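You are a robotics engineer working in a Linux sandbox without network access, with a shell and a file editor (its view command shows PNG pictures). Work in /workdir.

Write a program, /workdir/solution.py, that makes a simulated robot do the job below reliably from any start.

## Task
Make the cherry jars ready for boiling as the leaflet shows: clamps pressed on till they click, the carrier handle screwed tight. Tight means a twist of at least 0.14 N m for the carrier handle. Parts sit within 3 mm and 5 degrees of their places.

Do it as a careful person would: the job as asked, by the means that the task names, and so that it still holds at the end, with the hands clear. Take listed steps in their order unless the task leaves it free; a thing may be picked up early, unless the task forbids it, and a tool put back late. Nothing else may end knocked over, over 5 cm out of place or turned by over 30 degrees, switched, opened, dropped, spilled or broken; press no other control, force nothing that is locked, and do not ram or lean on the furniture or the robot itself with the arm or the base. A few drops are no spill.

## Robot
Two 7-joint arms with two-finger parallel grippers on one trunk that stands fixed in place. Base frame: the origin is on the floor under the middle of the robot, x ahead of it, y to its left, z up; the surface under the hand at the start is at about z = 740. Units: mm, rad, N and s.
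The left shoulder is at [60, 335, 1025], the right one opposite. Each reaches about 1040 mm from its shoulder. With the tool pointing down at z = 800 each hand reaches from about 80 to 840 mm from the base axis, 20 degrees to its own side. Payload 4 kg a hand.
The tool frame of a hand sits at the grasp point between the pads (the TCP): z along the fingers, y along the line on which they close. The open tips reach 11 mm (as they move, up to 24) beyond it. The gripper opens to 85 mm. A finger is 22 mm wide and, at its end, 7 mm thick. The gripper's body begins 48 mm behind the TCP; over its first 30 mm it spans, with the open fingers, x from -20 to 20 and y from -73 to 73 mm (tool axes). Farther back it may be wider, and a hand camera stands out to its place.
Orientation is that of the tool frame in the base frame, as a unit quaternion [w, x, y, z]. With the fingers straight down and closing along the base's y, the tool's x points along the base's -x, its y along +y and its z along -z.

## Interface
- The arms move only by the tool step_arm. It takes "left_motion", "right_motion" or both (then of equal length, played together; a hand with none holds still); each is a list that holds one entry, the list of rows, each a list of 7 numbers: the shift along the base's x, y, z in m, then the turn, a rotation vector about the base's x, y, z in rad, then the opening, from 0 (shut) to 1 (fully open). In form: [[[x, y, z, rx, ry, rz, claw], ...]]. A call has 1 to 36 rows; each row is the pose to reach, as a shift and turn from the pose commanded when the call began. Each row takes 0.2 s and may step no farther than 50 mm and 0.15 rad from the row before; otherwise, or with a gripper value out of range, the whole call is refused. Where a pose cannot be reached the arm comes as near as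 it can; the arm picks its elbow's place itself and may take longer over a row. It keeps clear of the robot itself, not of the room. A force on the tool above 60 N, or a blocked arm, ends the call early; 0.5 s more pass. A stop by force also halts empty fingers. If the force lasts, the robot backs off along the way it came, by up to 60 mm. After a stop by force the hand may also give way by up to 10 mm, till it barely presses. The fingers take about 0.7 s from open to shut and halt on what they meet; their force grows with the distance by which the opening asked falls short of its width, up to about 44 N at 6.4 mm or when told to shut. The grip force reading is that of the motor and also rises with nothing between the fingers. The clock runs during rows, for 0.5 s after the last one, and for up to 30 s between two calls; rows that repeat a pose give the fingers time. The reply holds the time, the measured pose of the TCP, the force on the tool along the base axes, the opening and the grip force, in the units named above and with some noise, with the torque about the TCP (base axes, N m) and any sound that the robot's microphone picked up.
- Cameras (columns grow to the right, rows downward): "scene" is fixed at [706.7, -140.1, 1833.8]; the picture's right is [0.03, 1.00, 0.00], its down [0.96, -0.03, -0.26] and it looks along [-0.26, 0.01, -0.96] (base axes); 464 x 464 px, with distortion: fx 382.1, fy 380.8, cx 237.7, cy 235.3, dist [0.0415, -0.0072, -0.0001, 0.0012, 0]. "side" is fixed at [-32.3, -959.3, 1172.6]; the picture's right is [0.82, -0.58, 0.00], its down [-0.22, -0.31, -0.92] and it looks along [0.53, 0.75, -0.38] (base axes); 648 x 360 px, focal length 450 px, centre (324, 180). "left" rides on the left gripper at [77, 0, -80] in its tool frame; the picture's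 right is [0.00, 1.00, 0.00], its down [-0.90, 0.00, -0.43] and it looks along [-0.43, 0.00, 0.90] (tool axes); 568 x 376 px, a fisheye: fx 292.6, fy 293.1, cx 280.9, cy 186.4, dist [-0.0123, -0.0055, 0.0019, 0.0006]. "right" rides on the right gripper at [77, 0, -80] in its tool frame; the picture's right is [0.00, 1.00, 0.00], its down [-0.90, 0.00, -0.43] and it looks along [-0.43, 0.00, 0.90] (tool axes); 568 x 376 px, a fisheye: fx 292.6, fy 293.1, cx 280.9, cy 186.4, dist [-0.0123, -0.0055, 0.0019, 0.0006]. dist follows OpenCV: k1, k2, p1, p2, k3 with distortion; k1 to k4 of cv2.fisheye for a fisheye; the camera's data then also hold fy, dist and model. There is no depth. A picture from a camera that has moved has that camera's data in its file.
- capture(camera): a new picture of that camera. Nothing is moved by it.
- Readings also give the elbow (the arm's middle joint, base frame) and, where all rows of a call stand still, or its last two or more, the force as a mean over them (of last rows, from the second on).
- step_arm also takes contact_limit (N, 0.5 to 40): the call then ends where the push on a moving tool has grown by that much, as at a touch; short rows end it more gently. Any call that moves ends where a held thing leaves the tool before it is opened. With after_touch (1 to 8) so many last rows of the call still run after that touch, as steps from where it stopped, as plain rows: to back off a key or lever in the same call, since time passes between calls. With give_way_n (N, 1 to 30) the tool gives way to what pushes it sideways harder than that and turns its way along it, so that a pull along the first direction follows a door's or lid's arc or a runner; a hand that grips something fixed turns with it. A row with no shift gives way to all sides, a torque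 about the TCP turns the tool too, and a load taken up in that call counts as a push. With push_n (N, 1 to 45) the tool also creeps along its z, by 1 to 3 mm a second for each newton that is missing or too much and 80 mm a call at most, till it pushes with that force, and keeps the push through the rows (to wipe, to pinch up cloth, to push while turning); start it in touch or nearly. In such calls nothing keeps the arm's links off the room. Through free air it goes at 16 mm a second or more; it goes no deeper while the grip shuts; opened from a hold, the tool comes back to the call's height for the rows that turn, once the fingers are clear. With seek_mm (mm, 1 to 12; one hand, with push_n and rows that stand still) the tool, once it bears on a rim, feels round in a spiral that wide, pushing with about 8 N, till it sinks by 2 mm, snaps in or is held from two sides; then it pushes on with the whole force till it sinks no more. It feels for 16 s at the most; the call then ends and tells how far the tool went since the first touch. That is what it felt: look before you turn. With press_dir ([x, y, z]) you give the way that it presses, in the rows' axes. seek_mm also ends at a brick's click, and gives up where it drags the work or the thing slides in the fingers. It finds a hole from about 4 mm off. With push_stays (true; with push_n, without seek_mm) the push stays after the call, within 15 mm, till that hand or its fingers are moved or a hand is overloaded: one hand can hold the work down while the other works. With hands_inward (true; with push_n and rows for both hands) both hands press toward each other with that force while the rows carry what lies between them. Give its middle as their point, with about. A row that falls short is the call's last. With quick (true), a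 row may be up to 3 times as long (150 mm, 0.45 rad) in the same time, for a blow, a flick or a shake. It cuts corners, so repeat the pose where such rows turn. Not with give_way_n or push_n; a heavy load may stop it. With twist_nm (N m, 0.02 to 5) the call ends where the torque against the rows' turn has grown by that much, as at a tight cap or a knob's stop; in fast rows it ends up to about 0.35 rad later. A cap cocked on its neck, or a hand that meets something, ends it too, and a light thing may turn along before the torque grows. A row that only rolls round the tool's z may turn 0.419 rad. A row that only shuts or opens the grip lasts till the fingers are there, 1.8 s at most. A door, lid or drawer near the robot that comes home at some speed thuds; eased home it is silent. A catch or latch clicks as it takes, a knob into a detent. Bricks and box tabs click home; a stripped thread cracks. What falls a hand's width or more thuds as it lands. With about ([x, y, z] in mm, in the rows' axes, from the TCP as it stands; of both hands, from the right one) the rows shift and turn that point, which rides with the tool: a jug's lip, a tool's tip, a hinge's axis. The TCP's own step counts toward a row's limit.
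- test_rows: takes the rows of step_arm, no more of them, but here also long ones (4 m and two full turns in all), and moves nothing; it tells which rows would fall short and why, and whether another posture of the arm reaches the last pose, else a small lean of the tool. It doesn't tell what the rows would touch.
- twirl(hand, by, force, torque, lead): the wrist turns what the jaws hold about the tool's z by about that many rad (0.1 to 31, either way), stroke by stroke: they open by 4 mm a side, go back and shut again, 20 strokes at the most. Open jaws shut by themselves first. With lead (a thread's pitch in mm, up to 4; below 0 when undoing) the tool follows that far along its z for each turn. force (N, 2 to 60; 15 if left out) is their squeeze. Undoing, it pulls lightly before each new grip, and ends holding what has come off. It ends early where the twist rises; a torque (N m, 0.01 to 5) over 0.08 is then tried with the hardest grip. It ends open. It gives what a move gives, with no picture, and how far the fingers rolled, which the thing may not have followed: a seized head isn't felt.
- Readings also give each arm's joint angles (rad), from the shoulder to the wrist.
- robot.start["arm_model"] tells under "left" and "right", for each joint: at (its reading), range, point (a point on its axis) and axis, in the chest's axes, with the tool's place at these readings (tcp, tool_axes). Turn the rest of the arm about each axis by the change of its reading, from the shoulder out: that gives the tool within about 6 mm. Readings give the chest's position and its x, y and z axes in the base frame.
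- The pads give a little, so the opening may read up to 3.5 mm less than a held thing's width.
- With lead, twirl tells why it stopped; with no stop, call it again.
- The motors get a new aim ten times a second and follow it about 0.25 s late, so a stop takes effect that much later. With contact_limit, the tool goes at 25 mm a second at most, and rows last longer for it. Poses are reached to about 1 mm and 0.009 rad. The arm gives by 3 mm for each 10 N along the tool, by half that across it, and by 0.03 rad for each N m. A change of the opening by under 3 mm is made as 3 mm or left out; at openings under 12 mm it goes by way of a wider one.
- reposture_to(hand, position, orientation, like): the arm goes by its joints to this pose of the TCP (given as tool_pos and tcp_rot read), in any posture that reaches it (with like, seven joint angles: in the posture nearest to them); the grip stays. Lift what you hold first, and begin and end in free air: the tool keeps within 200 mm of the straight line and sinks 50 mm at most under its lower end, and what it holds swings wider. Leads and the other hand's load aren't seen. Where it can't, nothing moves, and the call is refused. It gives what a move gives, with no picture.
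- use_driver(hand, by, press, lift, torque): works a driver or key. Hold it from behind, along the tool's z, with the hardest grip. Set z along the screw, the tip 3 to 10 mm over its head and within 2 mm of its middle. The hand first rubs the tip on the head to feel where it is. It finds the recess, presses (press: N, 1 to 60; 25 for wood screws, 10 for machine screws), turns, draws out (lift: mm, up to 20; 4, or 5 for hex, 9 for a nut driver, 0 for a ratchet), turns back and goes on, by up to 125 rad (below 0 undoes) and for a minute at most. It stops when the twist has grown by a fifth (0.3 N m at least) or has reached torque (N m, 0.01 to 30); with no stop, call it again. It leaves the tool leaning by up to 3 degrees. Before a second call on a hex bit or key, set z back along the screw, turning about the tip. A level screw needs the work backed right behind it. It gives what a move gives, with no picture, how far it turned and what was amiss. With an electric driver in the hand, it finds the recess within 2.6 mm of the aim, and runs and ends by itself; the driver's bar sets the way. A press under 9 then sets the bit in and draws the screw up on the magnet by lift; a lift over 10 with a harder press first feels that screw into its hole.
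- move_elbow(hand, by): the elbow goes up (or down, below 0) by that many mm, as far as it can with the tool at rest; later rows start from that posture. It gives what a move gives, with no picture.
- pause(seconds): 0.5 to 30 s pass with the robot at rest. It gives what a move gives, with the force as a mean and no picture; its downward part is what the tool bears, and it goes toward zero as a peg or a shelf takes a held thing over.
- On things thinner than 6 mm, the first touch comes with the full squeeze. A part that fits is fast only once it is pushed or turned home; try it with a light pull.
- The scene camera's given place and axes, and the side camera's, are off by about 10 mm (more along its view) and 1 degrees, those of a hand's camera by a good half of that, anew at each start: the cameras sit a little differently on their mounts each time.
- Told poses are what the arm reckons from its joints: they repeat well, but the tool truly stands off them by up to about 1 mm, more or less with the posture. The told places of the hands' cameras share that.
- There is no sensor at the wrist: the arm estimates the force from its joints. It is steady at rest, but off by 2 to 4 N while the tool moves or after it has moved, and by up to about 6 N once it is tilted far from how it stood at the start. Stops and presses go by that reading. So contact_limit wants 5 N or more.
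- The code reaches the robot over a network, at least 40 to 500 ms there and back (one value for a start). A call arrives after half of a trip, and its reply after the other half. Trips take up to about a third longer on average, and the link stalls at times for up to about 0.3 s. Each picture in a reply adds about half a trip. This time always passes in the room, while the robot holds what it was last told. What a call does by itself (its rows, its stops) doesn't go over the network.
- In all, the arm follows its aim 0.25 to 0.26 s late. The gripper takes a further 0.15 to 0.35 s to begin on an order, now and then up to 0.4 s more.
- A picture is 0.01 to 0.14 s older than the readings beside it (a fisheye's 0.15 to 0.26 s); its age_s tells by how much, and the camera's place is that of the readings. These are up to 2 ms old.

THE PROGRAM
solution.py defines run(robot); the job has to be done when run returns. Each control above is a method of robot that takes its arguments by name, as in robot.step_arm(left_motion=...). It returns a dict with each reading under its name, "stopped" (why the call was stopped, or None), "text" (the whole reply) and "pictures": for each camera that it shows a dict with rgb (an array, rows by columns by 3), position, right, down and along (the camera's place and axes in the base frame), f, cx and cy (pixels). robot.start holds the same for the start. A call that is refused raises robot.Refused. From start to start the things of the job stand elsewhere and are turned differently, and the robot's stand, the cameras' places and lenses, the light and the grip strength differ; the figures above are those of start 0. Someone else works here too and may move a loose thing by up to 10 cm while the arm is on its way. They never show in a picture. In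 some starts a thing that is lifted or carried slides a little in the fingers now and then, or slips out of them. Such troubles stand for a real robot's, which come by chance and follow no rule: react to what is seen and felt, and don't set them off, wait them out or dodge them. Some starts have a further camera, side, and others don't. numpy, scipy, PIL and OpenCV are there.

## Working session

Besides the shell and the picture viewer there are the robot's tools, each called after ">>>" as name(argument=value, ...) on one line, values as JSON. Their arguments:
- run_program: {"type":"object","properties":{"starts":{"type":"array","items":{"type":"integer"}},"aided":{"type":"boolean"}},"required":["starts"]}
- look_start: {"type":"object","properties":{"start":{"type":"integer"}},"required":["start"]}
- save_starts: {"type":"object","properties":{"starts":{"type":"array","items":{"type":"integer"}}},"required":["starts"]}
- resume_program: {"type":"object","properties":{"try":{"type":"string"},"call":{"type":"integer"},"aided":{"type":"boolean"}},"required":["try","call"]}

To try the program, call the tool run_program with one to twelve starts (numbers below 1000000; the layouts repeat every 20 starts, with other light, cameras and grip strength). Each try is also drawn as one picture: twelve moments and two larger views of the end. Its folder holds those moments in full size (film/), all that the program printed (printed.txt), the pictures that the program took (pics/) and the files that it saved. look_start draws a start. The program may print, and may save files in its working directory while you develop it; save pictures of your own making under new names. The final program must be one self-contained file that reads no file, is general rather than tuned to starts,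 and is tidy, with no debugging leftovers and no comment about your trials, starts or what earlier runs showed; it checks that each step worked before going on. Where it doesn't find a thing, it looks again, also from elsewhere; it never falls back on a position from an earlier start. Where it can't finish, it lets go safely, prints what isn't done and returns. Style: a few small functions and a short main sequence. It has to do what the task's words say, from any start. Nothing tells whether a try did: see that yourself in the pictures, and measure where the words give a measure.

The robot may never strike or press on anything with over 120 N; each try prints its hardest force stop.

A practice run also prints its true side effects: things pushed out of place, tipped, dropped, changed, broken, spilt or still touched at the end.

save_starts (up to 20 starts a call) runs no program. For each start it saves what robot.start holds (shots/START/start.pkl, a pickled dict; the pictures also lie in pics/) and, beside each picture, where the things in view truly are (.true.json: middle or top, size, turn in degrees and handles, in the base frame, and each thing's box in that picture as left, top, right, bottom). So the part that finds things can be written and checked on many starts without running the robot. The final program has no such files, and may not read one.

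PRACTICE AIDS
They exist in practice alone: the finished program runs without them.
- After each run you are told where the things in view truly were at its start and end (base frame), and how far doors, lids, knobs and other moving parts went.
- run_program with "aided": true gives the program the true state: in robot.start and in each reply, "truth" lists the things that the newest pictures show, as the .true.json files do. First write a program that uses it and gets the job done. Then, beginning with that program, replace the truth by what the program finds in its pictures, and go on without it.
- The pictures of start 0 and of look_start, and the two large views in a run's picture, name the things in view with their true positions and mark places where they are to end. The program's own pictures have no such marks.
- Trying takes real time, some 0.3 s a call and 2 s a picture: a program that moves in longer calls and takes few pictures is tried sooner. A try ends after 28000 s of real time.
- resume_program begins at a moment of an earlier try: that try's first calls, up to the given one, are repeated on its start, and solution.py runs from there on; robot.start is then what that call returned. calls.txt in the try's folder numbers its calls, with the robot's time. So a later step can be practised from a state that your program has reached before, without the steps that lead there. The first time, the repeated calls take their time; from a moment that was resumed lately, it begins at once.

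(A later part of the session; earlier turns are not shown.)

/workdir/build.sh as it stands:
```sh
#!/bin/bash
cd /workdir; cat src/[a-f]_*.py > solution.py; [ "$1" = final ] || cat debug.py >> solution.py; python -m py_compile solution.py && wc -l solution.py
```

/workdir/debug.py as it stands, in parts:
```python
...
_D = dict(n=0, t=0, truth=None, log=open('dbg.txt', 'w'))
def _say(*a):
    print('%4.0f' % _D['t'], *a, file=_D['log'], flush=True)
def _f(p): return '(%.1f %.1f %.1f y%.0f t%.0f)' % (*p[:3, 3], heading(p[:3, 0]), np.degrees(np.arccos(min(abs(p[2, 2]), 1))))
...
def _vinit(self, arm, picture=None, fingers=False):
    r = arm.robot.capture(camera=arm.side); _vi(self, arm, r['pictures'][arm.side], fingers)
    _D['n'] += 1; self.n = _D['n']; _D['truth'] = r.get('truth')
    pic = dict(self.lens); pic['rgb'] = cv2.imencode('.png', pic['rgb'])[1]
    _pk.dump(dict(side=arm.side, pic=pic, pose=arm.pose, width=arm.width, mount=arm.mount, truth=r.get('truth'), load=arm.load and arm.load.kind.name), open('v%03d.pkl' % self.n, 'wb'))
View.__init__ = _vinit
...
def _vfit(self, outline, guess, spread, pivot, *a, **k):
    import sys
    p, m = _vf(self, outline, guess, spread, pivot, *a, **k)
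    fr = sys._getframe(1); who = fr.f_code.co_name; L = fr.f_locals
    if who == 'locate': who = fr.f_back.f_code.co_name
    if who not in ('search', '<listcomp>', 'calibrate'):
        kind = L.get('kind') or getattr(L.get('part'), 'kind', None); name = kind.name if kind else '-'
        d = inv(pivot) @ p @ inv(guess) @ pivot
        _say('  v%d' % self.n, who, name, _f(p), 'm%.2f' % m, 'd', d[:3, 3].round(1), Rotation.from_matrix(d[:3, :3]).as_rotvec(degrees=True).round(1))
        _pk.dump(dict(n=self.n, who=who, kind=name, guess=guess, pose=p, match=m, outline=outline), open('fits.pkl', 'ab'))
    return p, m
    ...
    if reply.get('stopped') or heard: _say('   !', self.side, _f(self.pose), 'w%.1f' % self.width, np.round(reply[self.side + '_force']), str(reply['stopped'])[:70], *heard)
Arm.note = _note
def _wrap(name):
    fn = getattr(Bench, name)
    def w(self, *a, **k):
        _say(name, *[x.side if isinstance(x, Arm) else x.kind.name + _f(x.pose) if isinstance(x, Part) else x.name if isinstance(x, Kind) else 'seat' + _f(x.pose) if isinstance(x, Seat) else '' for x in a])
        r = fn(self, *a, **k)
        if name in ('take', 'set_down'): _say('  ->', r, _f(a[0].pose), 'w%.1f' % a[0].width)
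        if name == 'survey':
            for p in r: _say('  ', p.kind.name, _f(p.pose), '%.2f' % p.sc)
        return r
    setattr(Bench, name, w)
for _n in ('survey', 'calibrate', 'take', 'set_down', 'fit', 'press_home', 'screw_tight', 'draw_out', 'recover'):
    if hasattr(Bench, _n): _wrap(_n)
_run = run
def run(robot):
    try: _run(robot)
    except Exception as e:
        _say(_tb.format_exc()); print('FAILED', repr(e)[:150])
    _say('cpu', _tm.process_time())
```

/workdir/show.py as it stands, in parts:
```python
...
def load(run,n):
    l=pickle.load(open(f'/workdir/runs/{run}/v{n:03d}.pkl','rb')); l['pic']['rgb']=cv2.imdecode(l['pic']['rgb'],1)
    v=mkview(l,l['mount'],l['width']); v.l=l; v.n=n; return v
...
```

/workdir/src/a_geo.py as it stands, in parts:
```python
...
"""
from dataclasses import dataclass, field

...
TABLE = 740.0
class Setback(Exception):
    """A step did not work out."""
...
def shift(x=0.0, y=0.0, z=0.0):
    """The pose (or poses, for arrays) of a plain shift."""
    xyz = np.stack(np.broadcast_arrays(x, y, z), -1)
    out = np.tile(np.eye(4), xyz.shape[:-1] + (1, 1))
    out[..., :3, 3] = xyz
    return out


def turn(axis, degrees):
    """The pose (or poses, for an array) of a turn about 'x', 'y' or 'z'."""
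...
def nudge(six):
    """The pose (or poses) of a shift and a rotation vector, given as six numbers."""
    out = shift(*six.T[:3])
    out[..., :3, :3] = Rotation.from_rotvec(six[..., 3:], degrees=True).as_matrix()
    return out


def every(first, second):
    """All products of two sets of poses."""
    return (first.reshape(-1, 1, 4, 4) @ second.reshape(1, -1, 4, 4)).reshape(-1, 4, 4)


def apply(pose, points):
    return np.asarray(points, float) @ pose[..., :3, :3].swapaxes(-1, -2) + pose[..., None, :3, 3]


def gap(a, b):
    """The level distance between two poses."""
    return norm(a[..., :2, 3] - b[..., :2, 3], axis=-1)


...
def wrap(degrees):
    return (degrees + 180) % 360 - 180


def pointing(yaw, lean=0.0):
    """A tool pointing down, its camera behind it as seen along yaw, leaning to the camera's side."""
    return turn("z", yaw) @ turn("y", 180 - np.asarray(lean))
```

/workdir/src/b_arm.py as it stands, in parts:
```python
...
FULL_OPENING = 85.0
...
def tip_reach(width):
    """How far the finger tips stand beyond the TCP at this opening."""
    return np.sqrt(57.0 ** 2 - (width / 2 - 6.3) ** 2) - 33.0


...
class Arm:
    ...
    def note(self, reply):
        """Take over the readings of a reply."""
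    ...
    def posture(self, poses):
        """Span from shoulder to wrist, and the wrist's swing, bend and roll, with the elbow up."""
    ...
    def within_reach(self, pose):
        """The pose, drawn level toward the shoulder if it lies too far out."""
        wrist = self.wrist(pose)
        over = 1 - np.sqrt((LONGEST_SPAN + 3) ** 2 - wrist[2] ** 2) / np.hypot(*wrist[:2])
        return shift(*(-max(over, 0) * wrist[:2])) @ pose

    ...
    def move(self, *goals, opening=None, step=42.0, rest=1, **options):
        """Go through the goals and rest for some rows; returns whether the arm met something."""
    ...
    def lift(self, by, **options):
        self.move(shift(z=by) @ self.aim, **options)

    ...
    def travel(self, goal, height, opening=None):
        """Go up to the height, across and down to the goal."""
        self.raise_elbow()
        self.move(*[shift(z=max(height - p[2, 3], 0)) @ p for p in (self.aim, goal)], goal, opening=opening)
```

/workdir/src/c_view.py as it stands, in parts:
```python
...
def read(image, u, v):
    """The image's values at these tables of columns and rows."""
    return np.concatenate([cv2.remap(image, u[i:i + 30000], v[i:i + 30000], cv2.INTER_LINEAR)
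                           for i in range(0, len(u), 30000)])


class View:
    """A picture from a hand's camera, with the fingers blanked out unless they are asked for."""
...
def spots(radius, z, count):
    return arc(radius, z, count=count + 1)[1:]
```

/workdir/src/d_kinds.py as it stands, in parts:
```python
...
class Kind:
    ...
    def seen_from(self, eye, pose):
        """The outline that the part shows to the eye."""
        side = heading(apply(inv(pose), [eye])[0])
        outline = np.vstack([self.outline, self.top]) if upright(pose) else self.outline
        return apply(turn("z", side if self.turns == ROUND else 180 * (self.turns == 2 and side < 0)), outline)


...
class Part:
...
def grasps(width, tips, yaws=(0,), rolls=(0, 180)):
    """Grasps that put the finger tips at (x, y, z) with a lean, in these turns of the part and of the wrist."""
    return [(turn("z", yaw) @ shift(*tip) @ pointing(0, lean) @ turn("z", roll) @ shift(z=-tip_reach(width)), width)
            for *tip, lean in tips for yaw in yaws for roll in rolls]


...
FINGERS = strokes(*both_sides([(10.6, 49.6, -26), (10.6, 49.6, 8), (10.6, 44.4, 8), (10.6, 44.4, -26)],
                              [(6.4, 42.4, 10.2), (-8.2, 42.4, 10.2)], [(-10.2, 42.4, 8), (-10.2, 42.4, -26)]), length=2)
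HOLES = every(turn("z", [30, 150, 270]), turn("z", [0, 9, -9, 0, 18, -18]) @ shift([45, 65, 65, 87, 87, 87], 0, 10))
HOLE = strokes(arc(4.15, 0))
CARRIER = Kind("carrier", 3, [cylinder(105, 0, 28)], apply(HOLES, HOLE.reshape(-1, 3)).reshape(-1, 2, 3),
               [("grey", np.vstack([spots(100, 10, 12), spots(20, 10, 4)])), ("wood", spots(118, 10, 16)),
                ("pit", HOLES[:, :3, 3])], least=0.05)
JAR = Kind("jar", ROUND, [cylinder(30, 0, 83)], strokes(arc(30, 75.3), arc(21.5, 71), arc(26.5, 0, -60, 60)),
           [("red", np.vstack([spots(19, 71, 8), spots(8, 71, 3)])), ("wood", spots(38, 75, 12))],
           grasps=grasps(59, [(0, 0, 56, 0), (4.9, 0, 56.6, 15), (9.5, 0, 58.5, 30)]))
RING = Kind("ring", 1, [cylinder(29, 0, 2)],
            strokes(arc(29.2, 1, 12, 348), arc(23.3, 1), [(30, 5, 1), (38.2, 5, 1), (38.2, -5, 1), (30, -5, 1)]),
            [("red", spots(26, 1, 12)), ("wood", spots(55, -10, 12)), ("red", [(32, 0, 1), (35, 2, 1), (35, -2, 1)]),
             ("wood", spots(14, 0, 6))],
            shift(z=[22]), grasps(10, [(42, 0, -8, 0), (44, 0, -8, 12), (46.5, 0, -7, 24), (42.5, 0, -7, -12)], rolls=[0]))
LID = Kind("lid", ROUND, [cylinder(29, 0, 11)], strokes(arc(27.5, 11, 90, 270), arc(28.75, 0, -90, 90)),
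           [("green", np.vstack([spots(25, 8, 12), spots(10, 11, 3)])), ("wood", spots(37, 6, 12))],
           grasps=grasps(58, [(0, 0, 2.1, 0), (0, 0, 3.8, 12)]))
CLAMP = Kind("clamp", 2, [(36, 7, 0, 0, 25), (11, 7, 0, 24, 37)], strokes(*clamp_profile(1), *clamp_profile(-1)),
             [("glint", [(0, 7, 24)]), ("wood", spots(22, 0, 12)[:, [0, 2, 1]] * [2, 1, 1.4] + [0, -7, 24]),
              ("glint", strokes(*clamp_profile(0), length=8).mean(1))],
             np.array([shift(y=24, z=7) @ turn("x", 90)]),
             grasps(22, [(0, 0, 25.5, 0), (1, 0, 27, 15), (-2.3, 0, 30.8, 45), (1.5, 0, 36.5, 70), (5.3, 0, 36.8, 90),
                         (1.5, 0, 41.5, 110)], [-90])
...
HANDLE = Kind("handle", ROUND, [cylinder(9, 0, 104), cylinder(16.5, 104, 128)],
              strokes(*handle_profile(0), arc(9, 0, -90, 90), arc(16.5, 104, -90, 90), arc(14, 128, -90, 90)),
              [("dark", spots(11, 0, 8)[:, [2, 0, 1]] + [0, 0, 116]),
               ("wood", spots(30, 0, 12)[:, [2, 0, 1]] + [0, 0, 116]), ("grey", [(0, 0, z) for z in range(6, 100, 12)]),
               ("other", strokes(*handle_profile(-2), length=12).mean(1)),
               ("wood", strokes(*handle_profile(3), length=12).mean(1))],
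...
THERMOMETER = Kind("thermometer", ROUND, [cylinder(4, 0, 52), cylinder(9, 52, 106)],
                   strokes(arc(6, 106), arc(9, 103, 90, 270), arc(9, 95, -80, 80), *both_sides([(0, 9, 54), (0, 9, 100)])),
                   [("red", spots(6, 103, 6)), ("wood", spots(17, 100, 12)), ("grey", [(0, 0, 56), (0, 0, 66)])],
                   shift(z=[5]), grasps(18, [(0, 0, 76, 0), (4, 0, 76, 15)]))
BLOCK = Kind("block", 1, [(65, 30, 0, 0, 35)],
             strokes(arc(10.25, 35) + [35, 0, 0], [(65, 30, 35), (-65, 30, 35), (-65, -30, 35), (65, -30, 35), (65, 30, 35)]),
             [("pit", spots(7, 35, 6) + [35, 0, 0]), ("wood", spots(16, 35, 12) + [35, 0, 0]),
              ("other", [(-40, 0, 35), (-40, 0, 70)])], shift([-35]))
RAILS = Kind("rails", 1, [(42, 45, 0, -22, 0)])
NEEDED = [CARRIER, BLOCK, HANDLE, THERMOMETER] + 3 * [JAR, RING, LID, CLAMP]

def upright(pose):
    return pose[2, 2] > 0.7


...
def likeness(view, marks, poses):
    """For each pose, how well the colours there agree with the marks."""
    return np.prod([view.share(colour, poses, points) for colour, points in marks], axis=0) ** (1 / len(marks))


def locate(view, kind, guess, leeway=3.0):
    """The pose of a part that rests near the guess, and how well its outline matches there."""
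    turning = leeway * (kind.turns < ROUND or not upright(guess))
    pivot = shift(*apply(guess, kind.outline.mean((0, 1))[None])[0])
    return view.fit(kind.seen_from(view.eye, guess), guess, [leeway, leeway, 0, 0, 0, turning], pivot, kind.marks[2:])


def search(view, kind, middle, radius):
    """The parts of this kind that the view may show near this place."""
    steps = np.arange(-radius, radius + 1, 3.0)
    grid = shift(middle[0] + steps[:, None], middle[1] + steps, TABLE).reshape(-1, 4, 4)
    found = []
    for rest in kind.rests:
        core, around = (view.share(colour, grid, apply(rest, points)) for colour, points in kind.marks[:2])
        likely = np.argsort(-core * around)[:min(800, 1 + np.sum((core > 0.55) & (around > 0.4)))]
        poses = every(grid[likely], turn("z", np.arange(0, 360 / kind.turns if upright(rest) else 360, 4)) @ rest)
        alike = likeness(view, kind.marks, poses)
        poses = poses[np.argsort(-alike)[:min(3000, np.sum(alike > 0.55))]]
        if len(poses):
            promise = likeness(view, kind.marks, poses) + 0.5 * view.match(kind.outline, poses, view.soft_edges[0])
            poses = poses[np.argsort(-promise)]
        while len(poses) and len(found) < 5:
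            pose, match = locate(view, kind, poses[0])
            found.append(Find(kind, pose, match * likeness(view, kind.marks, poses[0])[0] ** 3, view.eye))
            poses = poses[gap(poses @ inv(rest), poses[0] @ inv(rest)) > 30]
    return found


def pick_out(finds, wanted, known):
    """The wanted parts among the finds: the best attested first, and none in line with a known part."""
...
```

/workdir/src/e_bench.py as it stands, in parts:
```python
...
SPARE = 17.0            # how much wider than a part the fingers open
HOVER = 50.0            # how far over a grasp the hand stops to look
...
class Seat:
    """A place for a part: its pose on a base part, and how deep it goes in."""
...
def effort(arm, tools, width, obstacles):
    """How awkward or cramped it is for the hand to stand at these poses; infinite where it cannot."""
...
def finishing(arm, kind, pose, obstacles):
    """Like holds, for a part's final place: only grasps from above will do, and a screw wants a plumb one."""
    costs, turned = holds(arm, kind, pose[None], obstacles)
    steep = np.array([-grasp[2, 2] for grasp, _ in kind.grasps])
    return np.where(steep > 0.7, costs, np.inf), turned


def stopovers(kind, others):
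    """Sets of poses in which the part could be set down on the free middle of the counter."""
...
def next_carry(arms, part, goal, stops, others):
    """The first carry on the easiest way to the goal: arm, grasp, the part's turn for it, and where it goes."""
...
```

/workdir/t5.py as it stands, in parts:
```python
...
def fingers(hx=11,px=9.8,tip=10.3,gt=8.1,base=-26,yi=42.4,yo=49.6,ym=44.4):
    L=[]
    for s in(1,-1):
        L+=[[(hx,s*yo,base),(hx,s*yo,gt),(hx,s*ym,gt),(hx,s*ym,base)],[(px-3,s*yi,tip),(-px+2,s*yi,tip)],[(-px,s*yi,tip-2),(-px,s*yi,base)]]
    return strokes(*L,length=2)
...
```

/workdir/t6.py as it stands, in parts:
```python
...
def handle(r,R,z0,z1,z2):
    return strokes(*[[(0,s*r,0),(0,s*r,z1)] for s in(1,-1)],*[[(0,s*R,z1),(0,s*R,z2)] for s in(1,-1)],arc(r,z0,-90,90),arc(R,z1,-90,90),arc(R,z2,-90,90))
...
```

```bash
cd /workdir; cat > src/f_job.py <<'E'


# ----------------------------------------------------------------- the job

LOOKOUTS = {"left": [(440, 190), (590, 160), (500, -60)],
            "right": [(400, -560), (600, -490), (440, -330), (670, -230), (480, -40)]}
FEELERS = [(0, 0, 0), *spots(1.1, 0, 5), *spots(2.3, 0, 7)]


class Lost(Setback):
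    """A part is not where it was."""


@dataclass
class Load:
    """A part in a hand: how it is held, and where it came from."""
    part: Part
    grasp: np.ndarray
    width: float
    origin: np.ndarray


class Bench:
    """The two arms and what is known of the parts."""

    def __init__(self, robot):
        self.robot, self.parts = robot, []
        self.right, self.left = self.arms = Arm(robot, "right"), Arm(robot, "left")

    def the(self, kind):
        return next(part for part in self.parts if part.kind is kind)

    def without(self, part):
        return [other for other in self.parts if other is not part]

    def go(self, arm, goal, opening=None, hang=30.0):
        """Park the other arm and travel to the goal, with what hangs below the hand clear of all parts."""
        for other in self.arms:
            if other is not arm and gap(other.pose, other.rest) > 20:
                other.travel(other.rest, other.rest[2, 3])
        way = np.linspace(arm.pose[:2, 3], goal[:2, 3], 20)
        tops = [apply(part.pose, [(0, 0, 0), (0, 0, part.kind.solids[-1][4])])[:, 2].max()
                for part in self.without(arm.load and arm.load.part) if norm(way - part.pose[:2, 3], axis=1).min() < 180]
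        arm.travel(goal, max(tops + [TABLE + 40]) + 25 + hang, opening)

    def go_over(self, arms, part, offset, yaw):
        """Bring one of these hands to where its camera looks down on the part, and return it."""
        yaws, leans = (a.ravel() for a in np.meshgrid(np.arange(0, 360, 10), np.arange(-30, 41, 10)))
        tools = shift(*part.pose[:3, 3]) @ pointing(yaws, leans) @ shift(*offset)
        costs = np.array([effort(arm, tools, 70, self.parts) + abs(wrap(yaws - yaw)) / 30 for arm in arms])
        if np.isinf(costs).all():
            raise Lost(f"the {part.kind.name} is out of sight")
        arm = arms[costs.min(1).argmin()]
        self.go(arm, tools[costs.min(0).argmin()], FULL_OPENING, 60)
        return arm

    def survey(self, wanted, known):
        """Look the counter over with both hands until the wanted parts are found."""
        finds = []
        for aside, height in ((0, 1030), (45, 1000), (-45, 1000)):
            for arm in (self.left, self.right):
                for x, y in LOOKOUTS[arm.side]:
                    self.go(arm, shift(x - abs(aside), y + aside, height) @ pointing(90 * arm.sign, -10), FULL_OPENING, 150)
                    if not arm.aligned:
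                        self.align_camera(arm)
                    view = View(arm)
                    finds += [find for kind in set(wanted) for find in search(view, kind, view.eye, 330)]
            parts = pick_out(finds, wanted, known)
            if len(parts) == len(wanted):
                return parts
        raise Setback("not all parts can be found")

    def take_stock(self):
        self.parts = self.survey(NEEDED, [])
        self.parts += [Part(RAILS, part.pose) for part in self.parts if part.kind is RING]
        self.parts.append(Part(THERMOMETER, self.the(BLOCK).pose @ shift(-40, 0, 5)))

    def align_camera(self, arm):
        """Find how the camera sits on its mount from where it sees the fingers."""
        view = View(arm, fingers=True)
        seen, match = view.fit(FINGERS, view.tool, [6, 6, 6, 0, 0, 0], view.tool, doubt=0)
        if match > 0.45:
            arm.mount, arm.aligned = inv(view.told) @ view.tool @ inv(seen) @ view.told, True

    def sight_holes(self, carrier, offset, yaw):
        """A view of the carrier, the holes that are clear in it, and their pixels."""
        view = self.look(self.go_over([self.right], carrier, offset, yaw), carrier, 5)
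        holes, matches = map(np.array, zip(*[view.fit(HOLE, hole, [1, 1, 0, 0, 0, 0], hole) for hole in carrier.pose @ HOLES]))
        return view, HOLES[matches > 0.55, :3, 3], np.array(view.pixels(shift(), holes[matches > 0.55, :3, 3]))

    def calibrate(self):
        """Refine the right camera's mount and the carrier's pose from its holes, seen from all round."""
        arm, carrier = self.right, self.the(CARRIER)
        sights = [self.sight_holes(carrier, offset, yaw) for offset, yaw in
                  (((-10, 100, -150), -60), ((60, 0, -210), -130), ((-10, -100, -150), -220), ((0, 0, -130), -300))]
        mount, pose, lens = arm.mount, carrier.pose, inv(sights[0][0].tool) @ sights[0][0].told

        def misses(change):
            arm.mount = inv(lens) @ nudge(change[:6]) @ lens @ mount
            carrier.pose = pose @ shift(*change[6:8]) @ turn("z", change[8])
            pixels = [(view.pixels(carrier.pose, holes) - seen).ravel() for view, holes, seen in sights]
            return np.concatenate(pixels + [5 * change[:3]])

        best = least_squares(misses, np.zeros(9), loss="soft_l1", f_scale=0.5).x
        if np.percentile(abs(misses(best)), 85) > 0.7:
            arm.mount, carrier.pose = mount, pose
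            raise Setback("the views of the carrier do not agree")

    def look(self, arm, part, leeway=3.0, view=None):
        """Bring the part's pose up to date from a picture; what is fitted to the carrier goes with it."""
        view, kind = view or View(arm), part.kind
        pose, score = sighting(view, kind, part.pose, leeway)
        if kind is not CARRIER or score < 0.2:
            others = [p for p in self.without(part) if not (kind is CARRIER and p.fitted)]
            for found in pick_out(search(view, kind, part.pose[:2, 3], 160), [kind], others):
                alike = kind.alike(found.pose) if upright(found.pose) else found.pose[None]
                elsewhere, better = sighting(view, kind, alike[(alike[:, :3, 0] @ part.pose[:3, 0]).argmax()], leeway)
                if better > 1.15 * score:
                    pose, score = elsewhere, better
        if score < kind.least:
            raise Lost(f"the {kind.name} is not where it was")
        for other in self.parts:
            if kind is CARRIER and other.fitted:
                other.pose = pose @ inv(part.pose) @ other.pose
        part.pose = pose
        return view

    def find_again(self, part):
        """Look for a part from above where it was last, then all over the counter."""
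        try:
            self.look(self.go_over(self.arms, part, (0, 0, -170), 180), part)
        except Lost:
            others = [p for p in self.without(part) if not (part.kind is CARRIER and p.fitted)]
            part.pose = self.survey([part.kind], others)[0].pose

    def draw_out(self, ring, grasp):
        """Hook a ring with shut fingers and slide it along its rails till its tab is past their ends."""
        arm = self.right
        hook = shift(z=-4) @ pointing(0, np.degrees(np.arcsin(grasp[0, 2])) / 2) @ shift(z=-tip_reach(0))
        arm.move(ring.pose @ shift(z=20) @ hook, opening=0)
        if arm.move(ring.pose @ hook, step=5, contact_limit=6):
            raise Setback("the fingers do not get into the ring")
        arm.move(ring.pose @ shift(26) @ hook, ring.pose @ shift(23) @ hook, step=4)
        ring.pose, ring.drawn = ring.pose @ shift(14), True
        arm.lift(30)

    def take(self, arm, part, grasp, width):
        """Grip the part; False if it turns out to lie elsewhere, which calls for a new plan."""
        planned = part.pose
        self.go(arm, shift(z=HOVER) @ part.pose @ grasp, width + SPARE)
        self.look(arm, part)
        if gap(part.pose, planned) > 10 or part.pose[:3, 2] @ planned[:3, 2] < 0.97:
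            return False
        if part.kind is RING and not part.drawn:
            self.draw_out(part, grasp)
            return False
        planned = part.pose
        arm.move(shift(z=32) @ part.pose @ grasp)
        self.look(arm, part, 1.5)
        if gap(part.pose, planned) > 3:
            return False
        if arm.move(part.pose @ grasp, step=5, contact_limit=6):
            raise Setback(f"the fingers met something on their way to the {part.kind.name}")
        arm.move(opening=0)
        if abs(arm.width - width) > 4:
            raise Setback(f"the fingers did not close on the {part.kind.name}")
        arm.load = Load(part, grasp, width, part.pose)
        return True

    def set_down(self, arm, seat):
        """Carry the load to the seat and lower it in, feeling round if it catches on a rim."""
        part, grasp = arm.load.part, arm.load.grasp
        hang = max((pose @ grasp)[2, 3] - pose[2, 3] for pose in (part.pose, seat.pose))
        self.go(arm, shift(z=seat.depth + 20) @ seat.pose @ grasp, hang=hang + 10)
        view = View(arm)
        if seat.base.kind:
            self.look(arm, self.the(CARRIER), 1.5, view)
        guess = view.tool @ inv(grasp)
        held, _ = view.fit(part.kind.seen_from(view.eye, guess), guess, [2, 0.7, 2, 1, 3, 1], view.tool)
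        for feeler in FEELERS:
            tool = shift(*feeler) @ seat.pose @ inv(held) @ view.tool
            arm.move(shift(z=seat.depth + 4) @ tool)
            arm.move(shift(z=-1.5) @ tool, step=2.5, contact_limit=5)
            if arm.pose[2, 3] < tool[2, 3] + 3:
                part.pose = seat.pose
                return
            arm.move(shift(z=seat.depth + 4) @ tool)
        raise Setback(f"the {part.kind.name} does not go into its place")

    def release(self, arm):
        width, arm.load = arm.width, None
        arm.move(opening=min(width + SPARE, FULL_OPENING))
        arm.lift(HOVER)

    def let_go(self):
        """Put back what a hand still holds, note where a part left a hand, and get the hands clear."""
        for arm in self.arms:
            if arm.load and abs(arm.width - arm.load.width) < 4 and "left the tool" not in str(arm.reply["stopped"]):
                with suppress(Setback):
                    self.set_down(arm, Seat(Part(None, arm.load.origin), shift(), 30))
            elif arm.load:
                part = arm.load.part
                part.pose = shift(*(arm.pose @ inv(arm.load.grasp))[:2, 3], arm.load.origin[2, 3]) @ shift(*-part.pose[:3, 3]) @ part.pose
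            if gap(arm.pose, arm.rest) > 20:
                self.release(arm)

    def bring(self, part, seat):
        """Take the part to its seat, setting it down on the way as needed; ends with it still held."""
        for _ in range(9):
            others = self.without(part)
            arm, grasp, part.pose, pose = next_carry(self.arms, part, seat.pose, stopovers(part.kind, others), others)
            if not self.take(arm, part, *grasp):
                continue
            if gap(pose, seat.pose) < 1:
                return self.set_down(arm, Seat(seat.base, inv(seat.base.pose) @ pose, seat.depth))
            self.set_down(arm, Seat(Part(None, pose), shift(), 5))
            self.release(arm)
        raise Setback(f"the {part.kind.name} did not get to its place")

    def press_home(self):
        """Push the held clamp down until it clicks."""
        arm = self.right
        arm.move(rest=12, push_n=35, press_dir=[0, 0, -1])
        arm.aim = arm.pose
        if "heard" not in arm.reply["text"]:
            raise Setback("the clamp did not click")

    def screw_tight(self, handle):
        """Take the handle on the stud by its knob, from straight above, and turn it till it is tight."""
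        arm = self.right
        self.release(arm)
        self.look(arm, handle)
        tools = every(HANDLE.alike(handle.pose), HANDLE.grasps[0][0])
        tool = tools[(effort(arm, tools, 33, []) + abs(arm.posture(tools)[3] - 180) / 100).argmin()]
        self.go(arm, shift(z=30) @ tool)
        self.look(arm, handle)
        arm.move(tool, step=5, contact_limit=6)
        for _ in range(5):
            arm.note(self.robot.twirl(hand="right", by=12, force=25, torque=0.2, lead=1.5))
            if arm.reply["stopped"]:
                break
        if "torque asked" not in str(arm.reply["stopped"]):
            raise Setback(f"the handle did not come tight: {arm.reply['stopped']}")

    def check(self, part, seat):
        """See that the part, now let go, sits in its seat."""
        view = self.look(self.right, self.the(CARRIER), 1.5)
        spread = [2, 2, 2, 3, 3, 2] if part.kind is RING else [2, 2, 0, 0, 0, 2 * (part.kind is CLAMP)]
        part.pose, match = view.fit(part.kind.seen_from(view.eye, seat.pose), seat.pose, spread, seat.pose)
        off = inv(seat.pose) @ part.pose
        if part.kind in (JAR, RING, LID) and (match < part.kind.least or norm(off[:3, 3]) > 3 or off[2, 2] < np.cos(np.radians(4))):
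            raise Setback(f"the {part.kind.name} does not sit in its place")

    def fit(self, part, seat):
        """Bring the part to its seat, fasten it there and check it."""
        self.bring(part, seat)
        if part.kind is CLAMP:
            self.press_home()
        if part.kind is HANDLE:
            self.screw_tight(part)
        self.release(self.right)
        self.check(part, seat)
        part.fitted = True

    def persist(self, part, step, *details):
        """Do a step on a part; after a setback let go, find the part again and begin the step anew."""
        for _ in range(4):
            try:
                return step(*details)
            except Setback as setback:
                print(f"Trying again, as {setback}.")
                self.let_go()
                self.find_again(part)
        step(*details)


def assembly(carrier, jars):
    """The leaflet's steps, as (kind, seat); jars are the jars in the three cups."""
    for angle in (90, 210, 330):
        yield JAR, Seat(carrier, turn("z", angle) @ shift(64, 0, 10) @ turn("z", -angle), 18)
    for jar, tab in zip(jars, (90, -90, -90)):
        yield RING, Seat(jar, shift(z=76) @ turn("z", tab), 7)
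    for jar in jars:
        yield LID, Seat(jar, shift(z=78), 6)
    for jar in jars:
        yield CLAMP, Seat(jar, shift(z=68), 22)
    yield HANDLE, Seat(carrier, shift(z=19), 7)
    yield THERMOMETER, Seat(carrier, shift(z=90), 52)


def handiest_turn(arm, carrier):
    """Of the carrier's three like turns, the one in which the hand reaches all seats most easily."""
    def cost(pose):
        base, jars, total = Part(CARRIER, pose), [], 0
        for kind, seat in assembly(base, jars):
            total += min(finishing(arm, kind, seat.pose, [])[0].min(), 100)
            if kind is JAR:
                jars.append(Part(JAR, seat.pose))
        return total

    return min(CARRIER.alike(carrier.pose), key=cost)


def run(robot):
    bench, jars = Bench(robot), []
    bench.take_stock()
    carrier = bench.the(CARRIER)
    bench.persist(carrier, bench.calibrate)
    carrier.pose = handiest_turn(bench.right, carrier)
    for kind, seat in assembly(carrier, jars):
        part = min((p for p in bench.parts if p.kind is kind and not p.fitted), key=lambda p: gap(p.pose, seat.pose))
        bench.persist(part, bench.fit, part, seat)
        if kind is JAR:
            jars.append(part)
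    bench.right.lift(40)
E
python - <<'E'
s=open('/workdir/src/a_geo.py').read()
s=s.replace("from dataclasses","from contextlib import suppress\nfrom dataclasses")
open('/workdir/src/a_geo.py','w').write(s)
s=open('/workdir/src/d_kinds.py').read()
s=s.replace("NEEDED = [CARRIER, BLOCK, HANDLE, THERMOMETER]","NEEDED = [CARRIER, BLOCK, HANDLE]")
s=s.replace("least=0.05","least=0.03")
s=s.replace('''def search(view''','''def sighting(view, kind, guess, leeway):
    """Like locate, but the colour of the part's core counts in the score."""
    pose, match = locate(view, kind, guess, leeway)
    return pose, match * (1 + likeness(view, kind.marks[:1], pose)[0]) / 2


def search(view''')
open('/workdir/src/d_kinds.py','w').write(s)
s=open('/workdir/debug.py').read()
s=s.replace("load=arm.load and arm.load.kind.name","load=arm.load and arm.load.part.kind.name")
s=s.replace("    if who == 'locate': who = fr.f_back.f_code.co_name\n","    if who == 'locate': who = fr.f_back.f_code.co_name\n    if who == 'sighting':\n        who = 'look'\n        if fr.f_back.f_back.f_locals.get('alike') is not None and gap(p, _D['last']) < 3: return p, m\n        _D['last'] = p\n")
s=s.replace("'calibrate'):","'sight_holes'):")
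s=s.replace("'recover'):","'let_go', 'find_again'):")
s=s.replace("Arm.note = _note\n","""Arm.note = _note
_am = Arm.move
def _move(self, *goals, **k):
    try: return _am(self, *goals, **k)
    finally:
        g = self.within_reach(goals[-1]) if goals else self.pose
        q = np.degrees(self.reply[self.side + '_joint angles']).round()
        ang = np.degrees(Rotation.from_matrix((inv(g) @ self.pose)[:3, :3]).magnitude())
        if not self.reply['stopped'] and (norm(g[:3, 3] - self.pose[:3, 3]) > 2.5 or ang > 2) and 'contact_limit' not in k or abs(q[4]) > 120 or q[5] < 0:
            _say('   short', self.side, _f(g), _f(self.pose), 'ang%.0f' % ang, q, np.round(self.posture(g)), [l for l in self.reply['text'].split('\\n') if not l.startswith(('left_', 'right_', 'time', 'chest'))])
Arm.move = _move
_ps = Setback.__init__
def _sinit(self, *a): _ps(self, *a); _say('SETBACK', *a)
Setback.__init__ = _sinit
def _truth(name):
    return [t for t in _D['truth'] or [] if name in t['name']]
""")
open('/workdir/debug.py','w').write(s)
E
./build.sh; python - <<'E'
import json,glob
t=json.load(open(sorted(glob.glob('/workdir/runs/016_start28/pics/*.json'))[-1])); print(t.keys())
E
```

```text
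999 solution.py
dict_keys(['position', 'right', 'down', 'along', 'f', 'cx', 'cy', 'fy', 'dist', 'model', 'age_s'])
```

```bash
cd /workdir; ls; wc -l src/*.py debug.py solution.py; cat build.sh; cat src/a_geo.py src/b_arm.py
```

```text
__pycache__
base.py
build.sh
cal0.py
calall.py
colstat.py
data.py
datarun.py
debug.py
dev.py
dv.py
fix006.npy
lg.sh
lib0.py
main.py
mont.py
mounts.pkl
mounts2.pkl
o1
o2
pics
runs
shots
show.py
solution.py
src
start0
t1.py
t10.py
t11.py
t12.py
t13.py
t14.py
t2.py
t3.py
t4.py
t5.py
t6.py
t7.py
t8.py
t9.py
v
   75 src/a_geo.py
  140 src/b_arm.py
  127 src/c_view.py
  190 src/d_kinds.py
   80 src/e_bench.py
  315 src/f_job.py
   72 debug.py
  999 solution.py
 1998 total
#!/bin/bash
cd /workdir; cat src/[a-f]_*.py > solution.py; [ "$1" = final ] || cat debug.py >> solution.py; python -m py_compile solution.py && wc -l solution.py
"""Get three cherry jars ready for the boiler, in the leaflet's order.

Jars into the carrier's cups, then rings, lids and clamps onto the jars, then
the handle onto the carrier's stud and the thermometer into the handle.
Poses are 4 x 4 matrices in the base frame; lengths are mm, angles degrees.
"""
from contextlib import suppress
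from dataclasses import dataclass, field

import cv2
import numpy as np
from numpy.linalg import inv, norm
from scipy.optimize import least_squares
from scipy.spatial.transform import Rotation

TABLE = 740.0


class Setback(Exception):
    """A step did not work out."""


# ---------------------------------------------------------------- geometry

def shift(x=0.0, y=0.0, z=0.0):
    """The pose (or poses, for arrays) of a plain shift."""
    xyz = np.stack(np.broadcast_arrays(x, y, z), -1)
    out = np.tile(np.eye(4), xyz.shape[:-1] + (1, 1))
    out[..., :3, 3] = xyz
    return out


def turn(axis, degrees):
    """The pose (or poses, for an array) of a turn about 'x', 'y' or 'z'."""
    angle = np.radians(degrees)
    i, j = {"x": (1, 2), "y": (2, 0), "z": (0, 1)}[axis]
    out = np.tile(np.eye(4), angle.shape + (1, 1))
    out[..., i, i] = out[..., j, j] = np.cos(angle)
    out[..., j, i], out[..., i, j] = np.sin(angle), -np.sin(angle)
    return out


def nudge(six):
    """The pose (or poses) of a shift and a rotation vector, given as six numbers."""
    out = shift(*six.T[:3])
    out[..., :3, :3] = Rotation.from_rotvec(six[..., 3:], degrees=True).as_matrix()
    return out


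def every(first, second):
    """All products of two sets of poses."""
    return (first.reshape(-1, 1, 4, 4) @ second.reshape(1, -1, 4, 4)).reshape(-1, 4, 4)


def apply(pose, points):
    return np.asarray(points, float) @ pose[..., :3, :3].swapaxes(-1, -2) + pose[..., None, :3, 3]


def gap(a, b):
    """The level distance between two poses."""
    return norm(a[..., :2, 3] - b[..., :2, 3], axis=-1)


def heading(vector):
    return np.degrees(np.arctan2(vector[..., 1], vector[..., 0]))


def wrap(degrees):
    return (degrees + 180) % 360 - 180


def pointing(yaw, lean=0.0):
    """A tool pointing down, its camera behind it as seen along yaw, leaning to the camera's side."""
    return turn("z", yaw) @ turn("y", 180 - np.asarray(lean))


# -------------------------------------------------------------------- arms

UPPER_ARM, FOREARM, WRIST_TO_TCP = 420.8, 314.3, 310.0
LONGEST_SPAN = 725.0
FULL_OPENING = 85.0
CAMERA = shift(77, 0, -80)


def tip_reach(width):
    """How far the finger tips stand beyond the TCP at this opening."""
    return np.sqrt(57.0 ** 2 - (width / 2 - 6.3) ** 2) - 33.0


def finger_blocks(width):
    """The corners of the blocks that make up the fingers at this opening, in the tool's frame."""
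    tip, half = tip_reach(width), width / 2
    sizes = [(11.5, (half - 0.5, half + 8), (tip - 40, tip)), (11, (half, half + 16), (tip - 40, tip - 9)),
             (18, (0.8 * half, half + 26), (-70, tip - 40)), (38, (0, 40), (-70, -62))]
    return np.array([[(a, side * b, c) for a in (-x, x) for b in ys for c in zs]
                     for x, ys, zs in sizes for side in (1, -1)])


def hand_balls(width):
    """The hand at this opening as balls, in the tool's frame: their centres and their radii."""
    tip, half = tip_reach(width), width / 2
    finger = [(x, half + 4, tip - 4, 4) for x in (-7, 0, 7)] + [(x, half + 8, tip - 18, 8) for x in (-4, 4)]
    finger += [(0, half + 10, tip - 36, 13), (0, half + 10, tip - 60, 20)]
    body = [(0, 0, -90, 42), (77, 0, -85, 22), (0, 0, -160, 48), (0, 0, -230, 52), (0, 0, -310, 62)]
    balls = np.vstack([finger, np.array(finger) * [1, -1, 1, 1], body])
    return balls[:, :3], balls[:, 3]


class Arm:
    def __init__(self, robot, side):
        self.robot, self.side = robot, side
        self.sign = 1 if side == "left" else -1
        self.shoulder = np.array([60.0, 335.0 * self.sign, 1025.0])
        self.rest = shift(290, 320 if side == "left" else -520, 1010) @ pointing(90 * self.sign)
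        self.mount, self.aligned, self.load = np.eye(4), False, None
        self.note(robot.start)
        self.opening = FULL_OPENING

    def note(self, reply):
        """Take over the readings of a reply."""
        w, x, y, z = reply[self.side + "_tcp_rot"]
        self.pose = shift(*reply[self.side + "_tool_pos"])
        self.pose[:3, :3] = Rotation.from_quat([x, y, z, w]).as_matrix()
        self.width = reply[self.side + "_width"]
        self.roll = 180 - self.sign * np.degrees(reply[self.side + "_joint angles"][6])
        self.elbow = np.array(reply[self.side + "_elbow"])
        self.aim, self.reply = self.pose, reply

    def wrist(self, poses):
        """The wrist's place, from the shoulder."""
        return poses[..., :3, 3] - WRIST_TO_TCP * poses[..., :3, 2] - self.shoulder

    def posture(self, poses):
        """Span from shoulder to wrist, and the wrist's swing, bend and roll, with the elbow up."""
        wrist = self.wrist(poses)
        span = norm(wrist, axis=-1)
        fold = (span ** 2 + FOREARM ** 2 - UPPER_ARM ** 2) / (2 * span * FOREARM)
        slope = np.arcsin(wrist[..., 2] / span) - np.arccos(np.clip(fold, -1, 1))
        forearm = turn("z", heading(wrist)) @ turn("y", 90 - np.degrees(slope))
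        tool = forearm[..., :3, :3].swapaxes(-1, -2) @ poses[..., :3, :3]
        bend = np.degrees(np.arccos(np.clip(tool[..., 2, 2], -1, 1)))
        roll = np.degrees(np.arctan2(-tool[..., 2, 1], -tool[..., 2, 0])) % 360
        return span, heading(tool[..., 2]), bend, roll

    def strain(self, poses):
        """How awkward these poses are for the arm; infinite where it should not go."""
        span, swing, bend, roll = self.posture(poses)
        x, y, _ = np.moveaxis(self.wrist(poses) + self.shoulder, -1, 0)
        own_side = (y < 380) & (y > -260) if self.side == "left" else np.hypot(x - 290, y - 320) > 250
        fine = (own_side & (x > 210) & (span > 265) & (span < LONGEST_SPAN) & (abs(swing) < 115)
                & (bend > 11) & (bend < 108) & (abs(roll - 180) < 155))
        cost = np.maximum(span - 670, 0) / 50 + np.maximum(abs(roll - 180) - 125, 0) / 30
        return np.where(fine, cost + np.maximum(32 - bend, 0) / 8, np.inf)

    def within_reach(self, pose):
        """The pose, drawn level toward the shoulder if it lies too far out."""
        wrist = self.wrist(pose)
        over = 1 - np.sqrt((LONGEST_SPAN + 3) ** 2 - wrist[2] ** 2) / np.hypot(*wrist[:2])
        return shift(*(-max(over, 0) * wrist[:2])) @ pose

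    def path(self, goals, step):
        """Poses a row apart through the goals; the wrist rolls the way that its joint allows."""
        out, start, roll = [], self.aim, self.roll
        for goal in goals:
            first, last = (Rotation.from_matrix((p @ pointing(0))[:3, :3]).as_euler("ZYX", degrees=True)
                           for p in (start, goal))
            angles = wrap(last - first)
            if abs(angles).max() > 5 or gap(start, goal) > 40:
                end_roll = self.posture(goal)[3]
                needed = end_roll - roll + wrap(heading(self.wrist(goal)) - heading(self.wrist(start)))
                angles[0], roll = needed + wrap(angles[0] - needed), end_roll
            way = goal[:3, 3] - start[:3, 3]
            count = int(np.ceil(max(norm(way) / step, norm(angles) / 7.5, 1e-3)))
            for part in np.arange(1, count + 1) / count:
                yaw, pitch, bank = first + part * angles
                between = turn("z", yaw) @ turn("y", pitch) @ turn("x", bank) @ pointing(0)
                out.append(self.within_reach(shift(*(start[:3, 3] + part * way)) @ between))
            start = goal
        return out

    def move(self, *goals, opening=None, step=42.0, rest=1, **options):
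        """Go through the goals and rest for some rows; returns whether the arm met something."""
        if opening is not None:
            self.opening = opening
        poses = self.path(goals or [self.aim], step)
        poses += rest * poses[-1:]
        for first in range(0, len(poses) - 1, 35):
            part = poses[first:first + 36]
            rows = [[*(p[:3, 3] - self.aim[:3, 3]) / 1000,
                     *Rotation.from_matrix(p[:3, :3] @ self.aim[:3, :3].T).as_rotvec(),
                     self.opening / FULL_OPENING] for p in part]
            self.note(self.robot.step_arm(**{self.side + "_motion": [np.array(rows).tolist()]}, **options))
            stopped, miss = self.reply["stopped"], self.pose[:3, 3] - part[-1][:3, 3]
            if not stopped and norm(miss) < 2.5:
                self.aim = shift(*(0.3 * miss)) @ part[-1]
            elif "left the tool" in str(stopped) or not options and (stopped or norm(miss) > 20):
                raise Setback(f"the {self.side} hand did not get there: {stopped or 'out of reach'}")
            elif stopped:
                return True
        return False

    def lift(self, by, **options):
        self.move(shift(z=by) @ self.aim, **options)

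    def raise_elbow(self):
        """Keep the elbow over the arm's line, away from the wall and from the trunk."""
        wrist = self.wrist(self.pose)
        aside = (self.elbow - self.shoulder) @ [-wrist[1], wrist[0], 0] / np.hypot(*wrist[:2])
        if abs(aside) > 70:
            self.note(self.robot.move_elbow(hand=self.side, by=150))

    def travel(self, goal, height, opening=None):
        """Go up to the height, across and down to the goal."""
        self.raise_elbow()
        self.move(*[shift(z=max(height - p[2, 3], 0)) @ p for p in (self.aim, goal)], goal, opening=opening)
```

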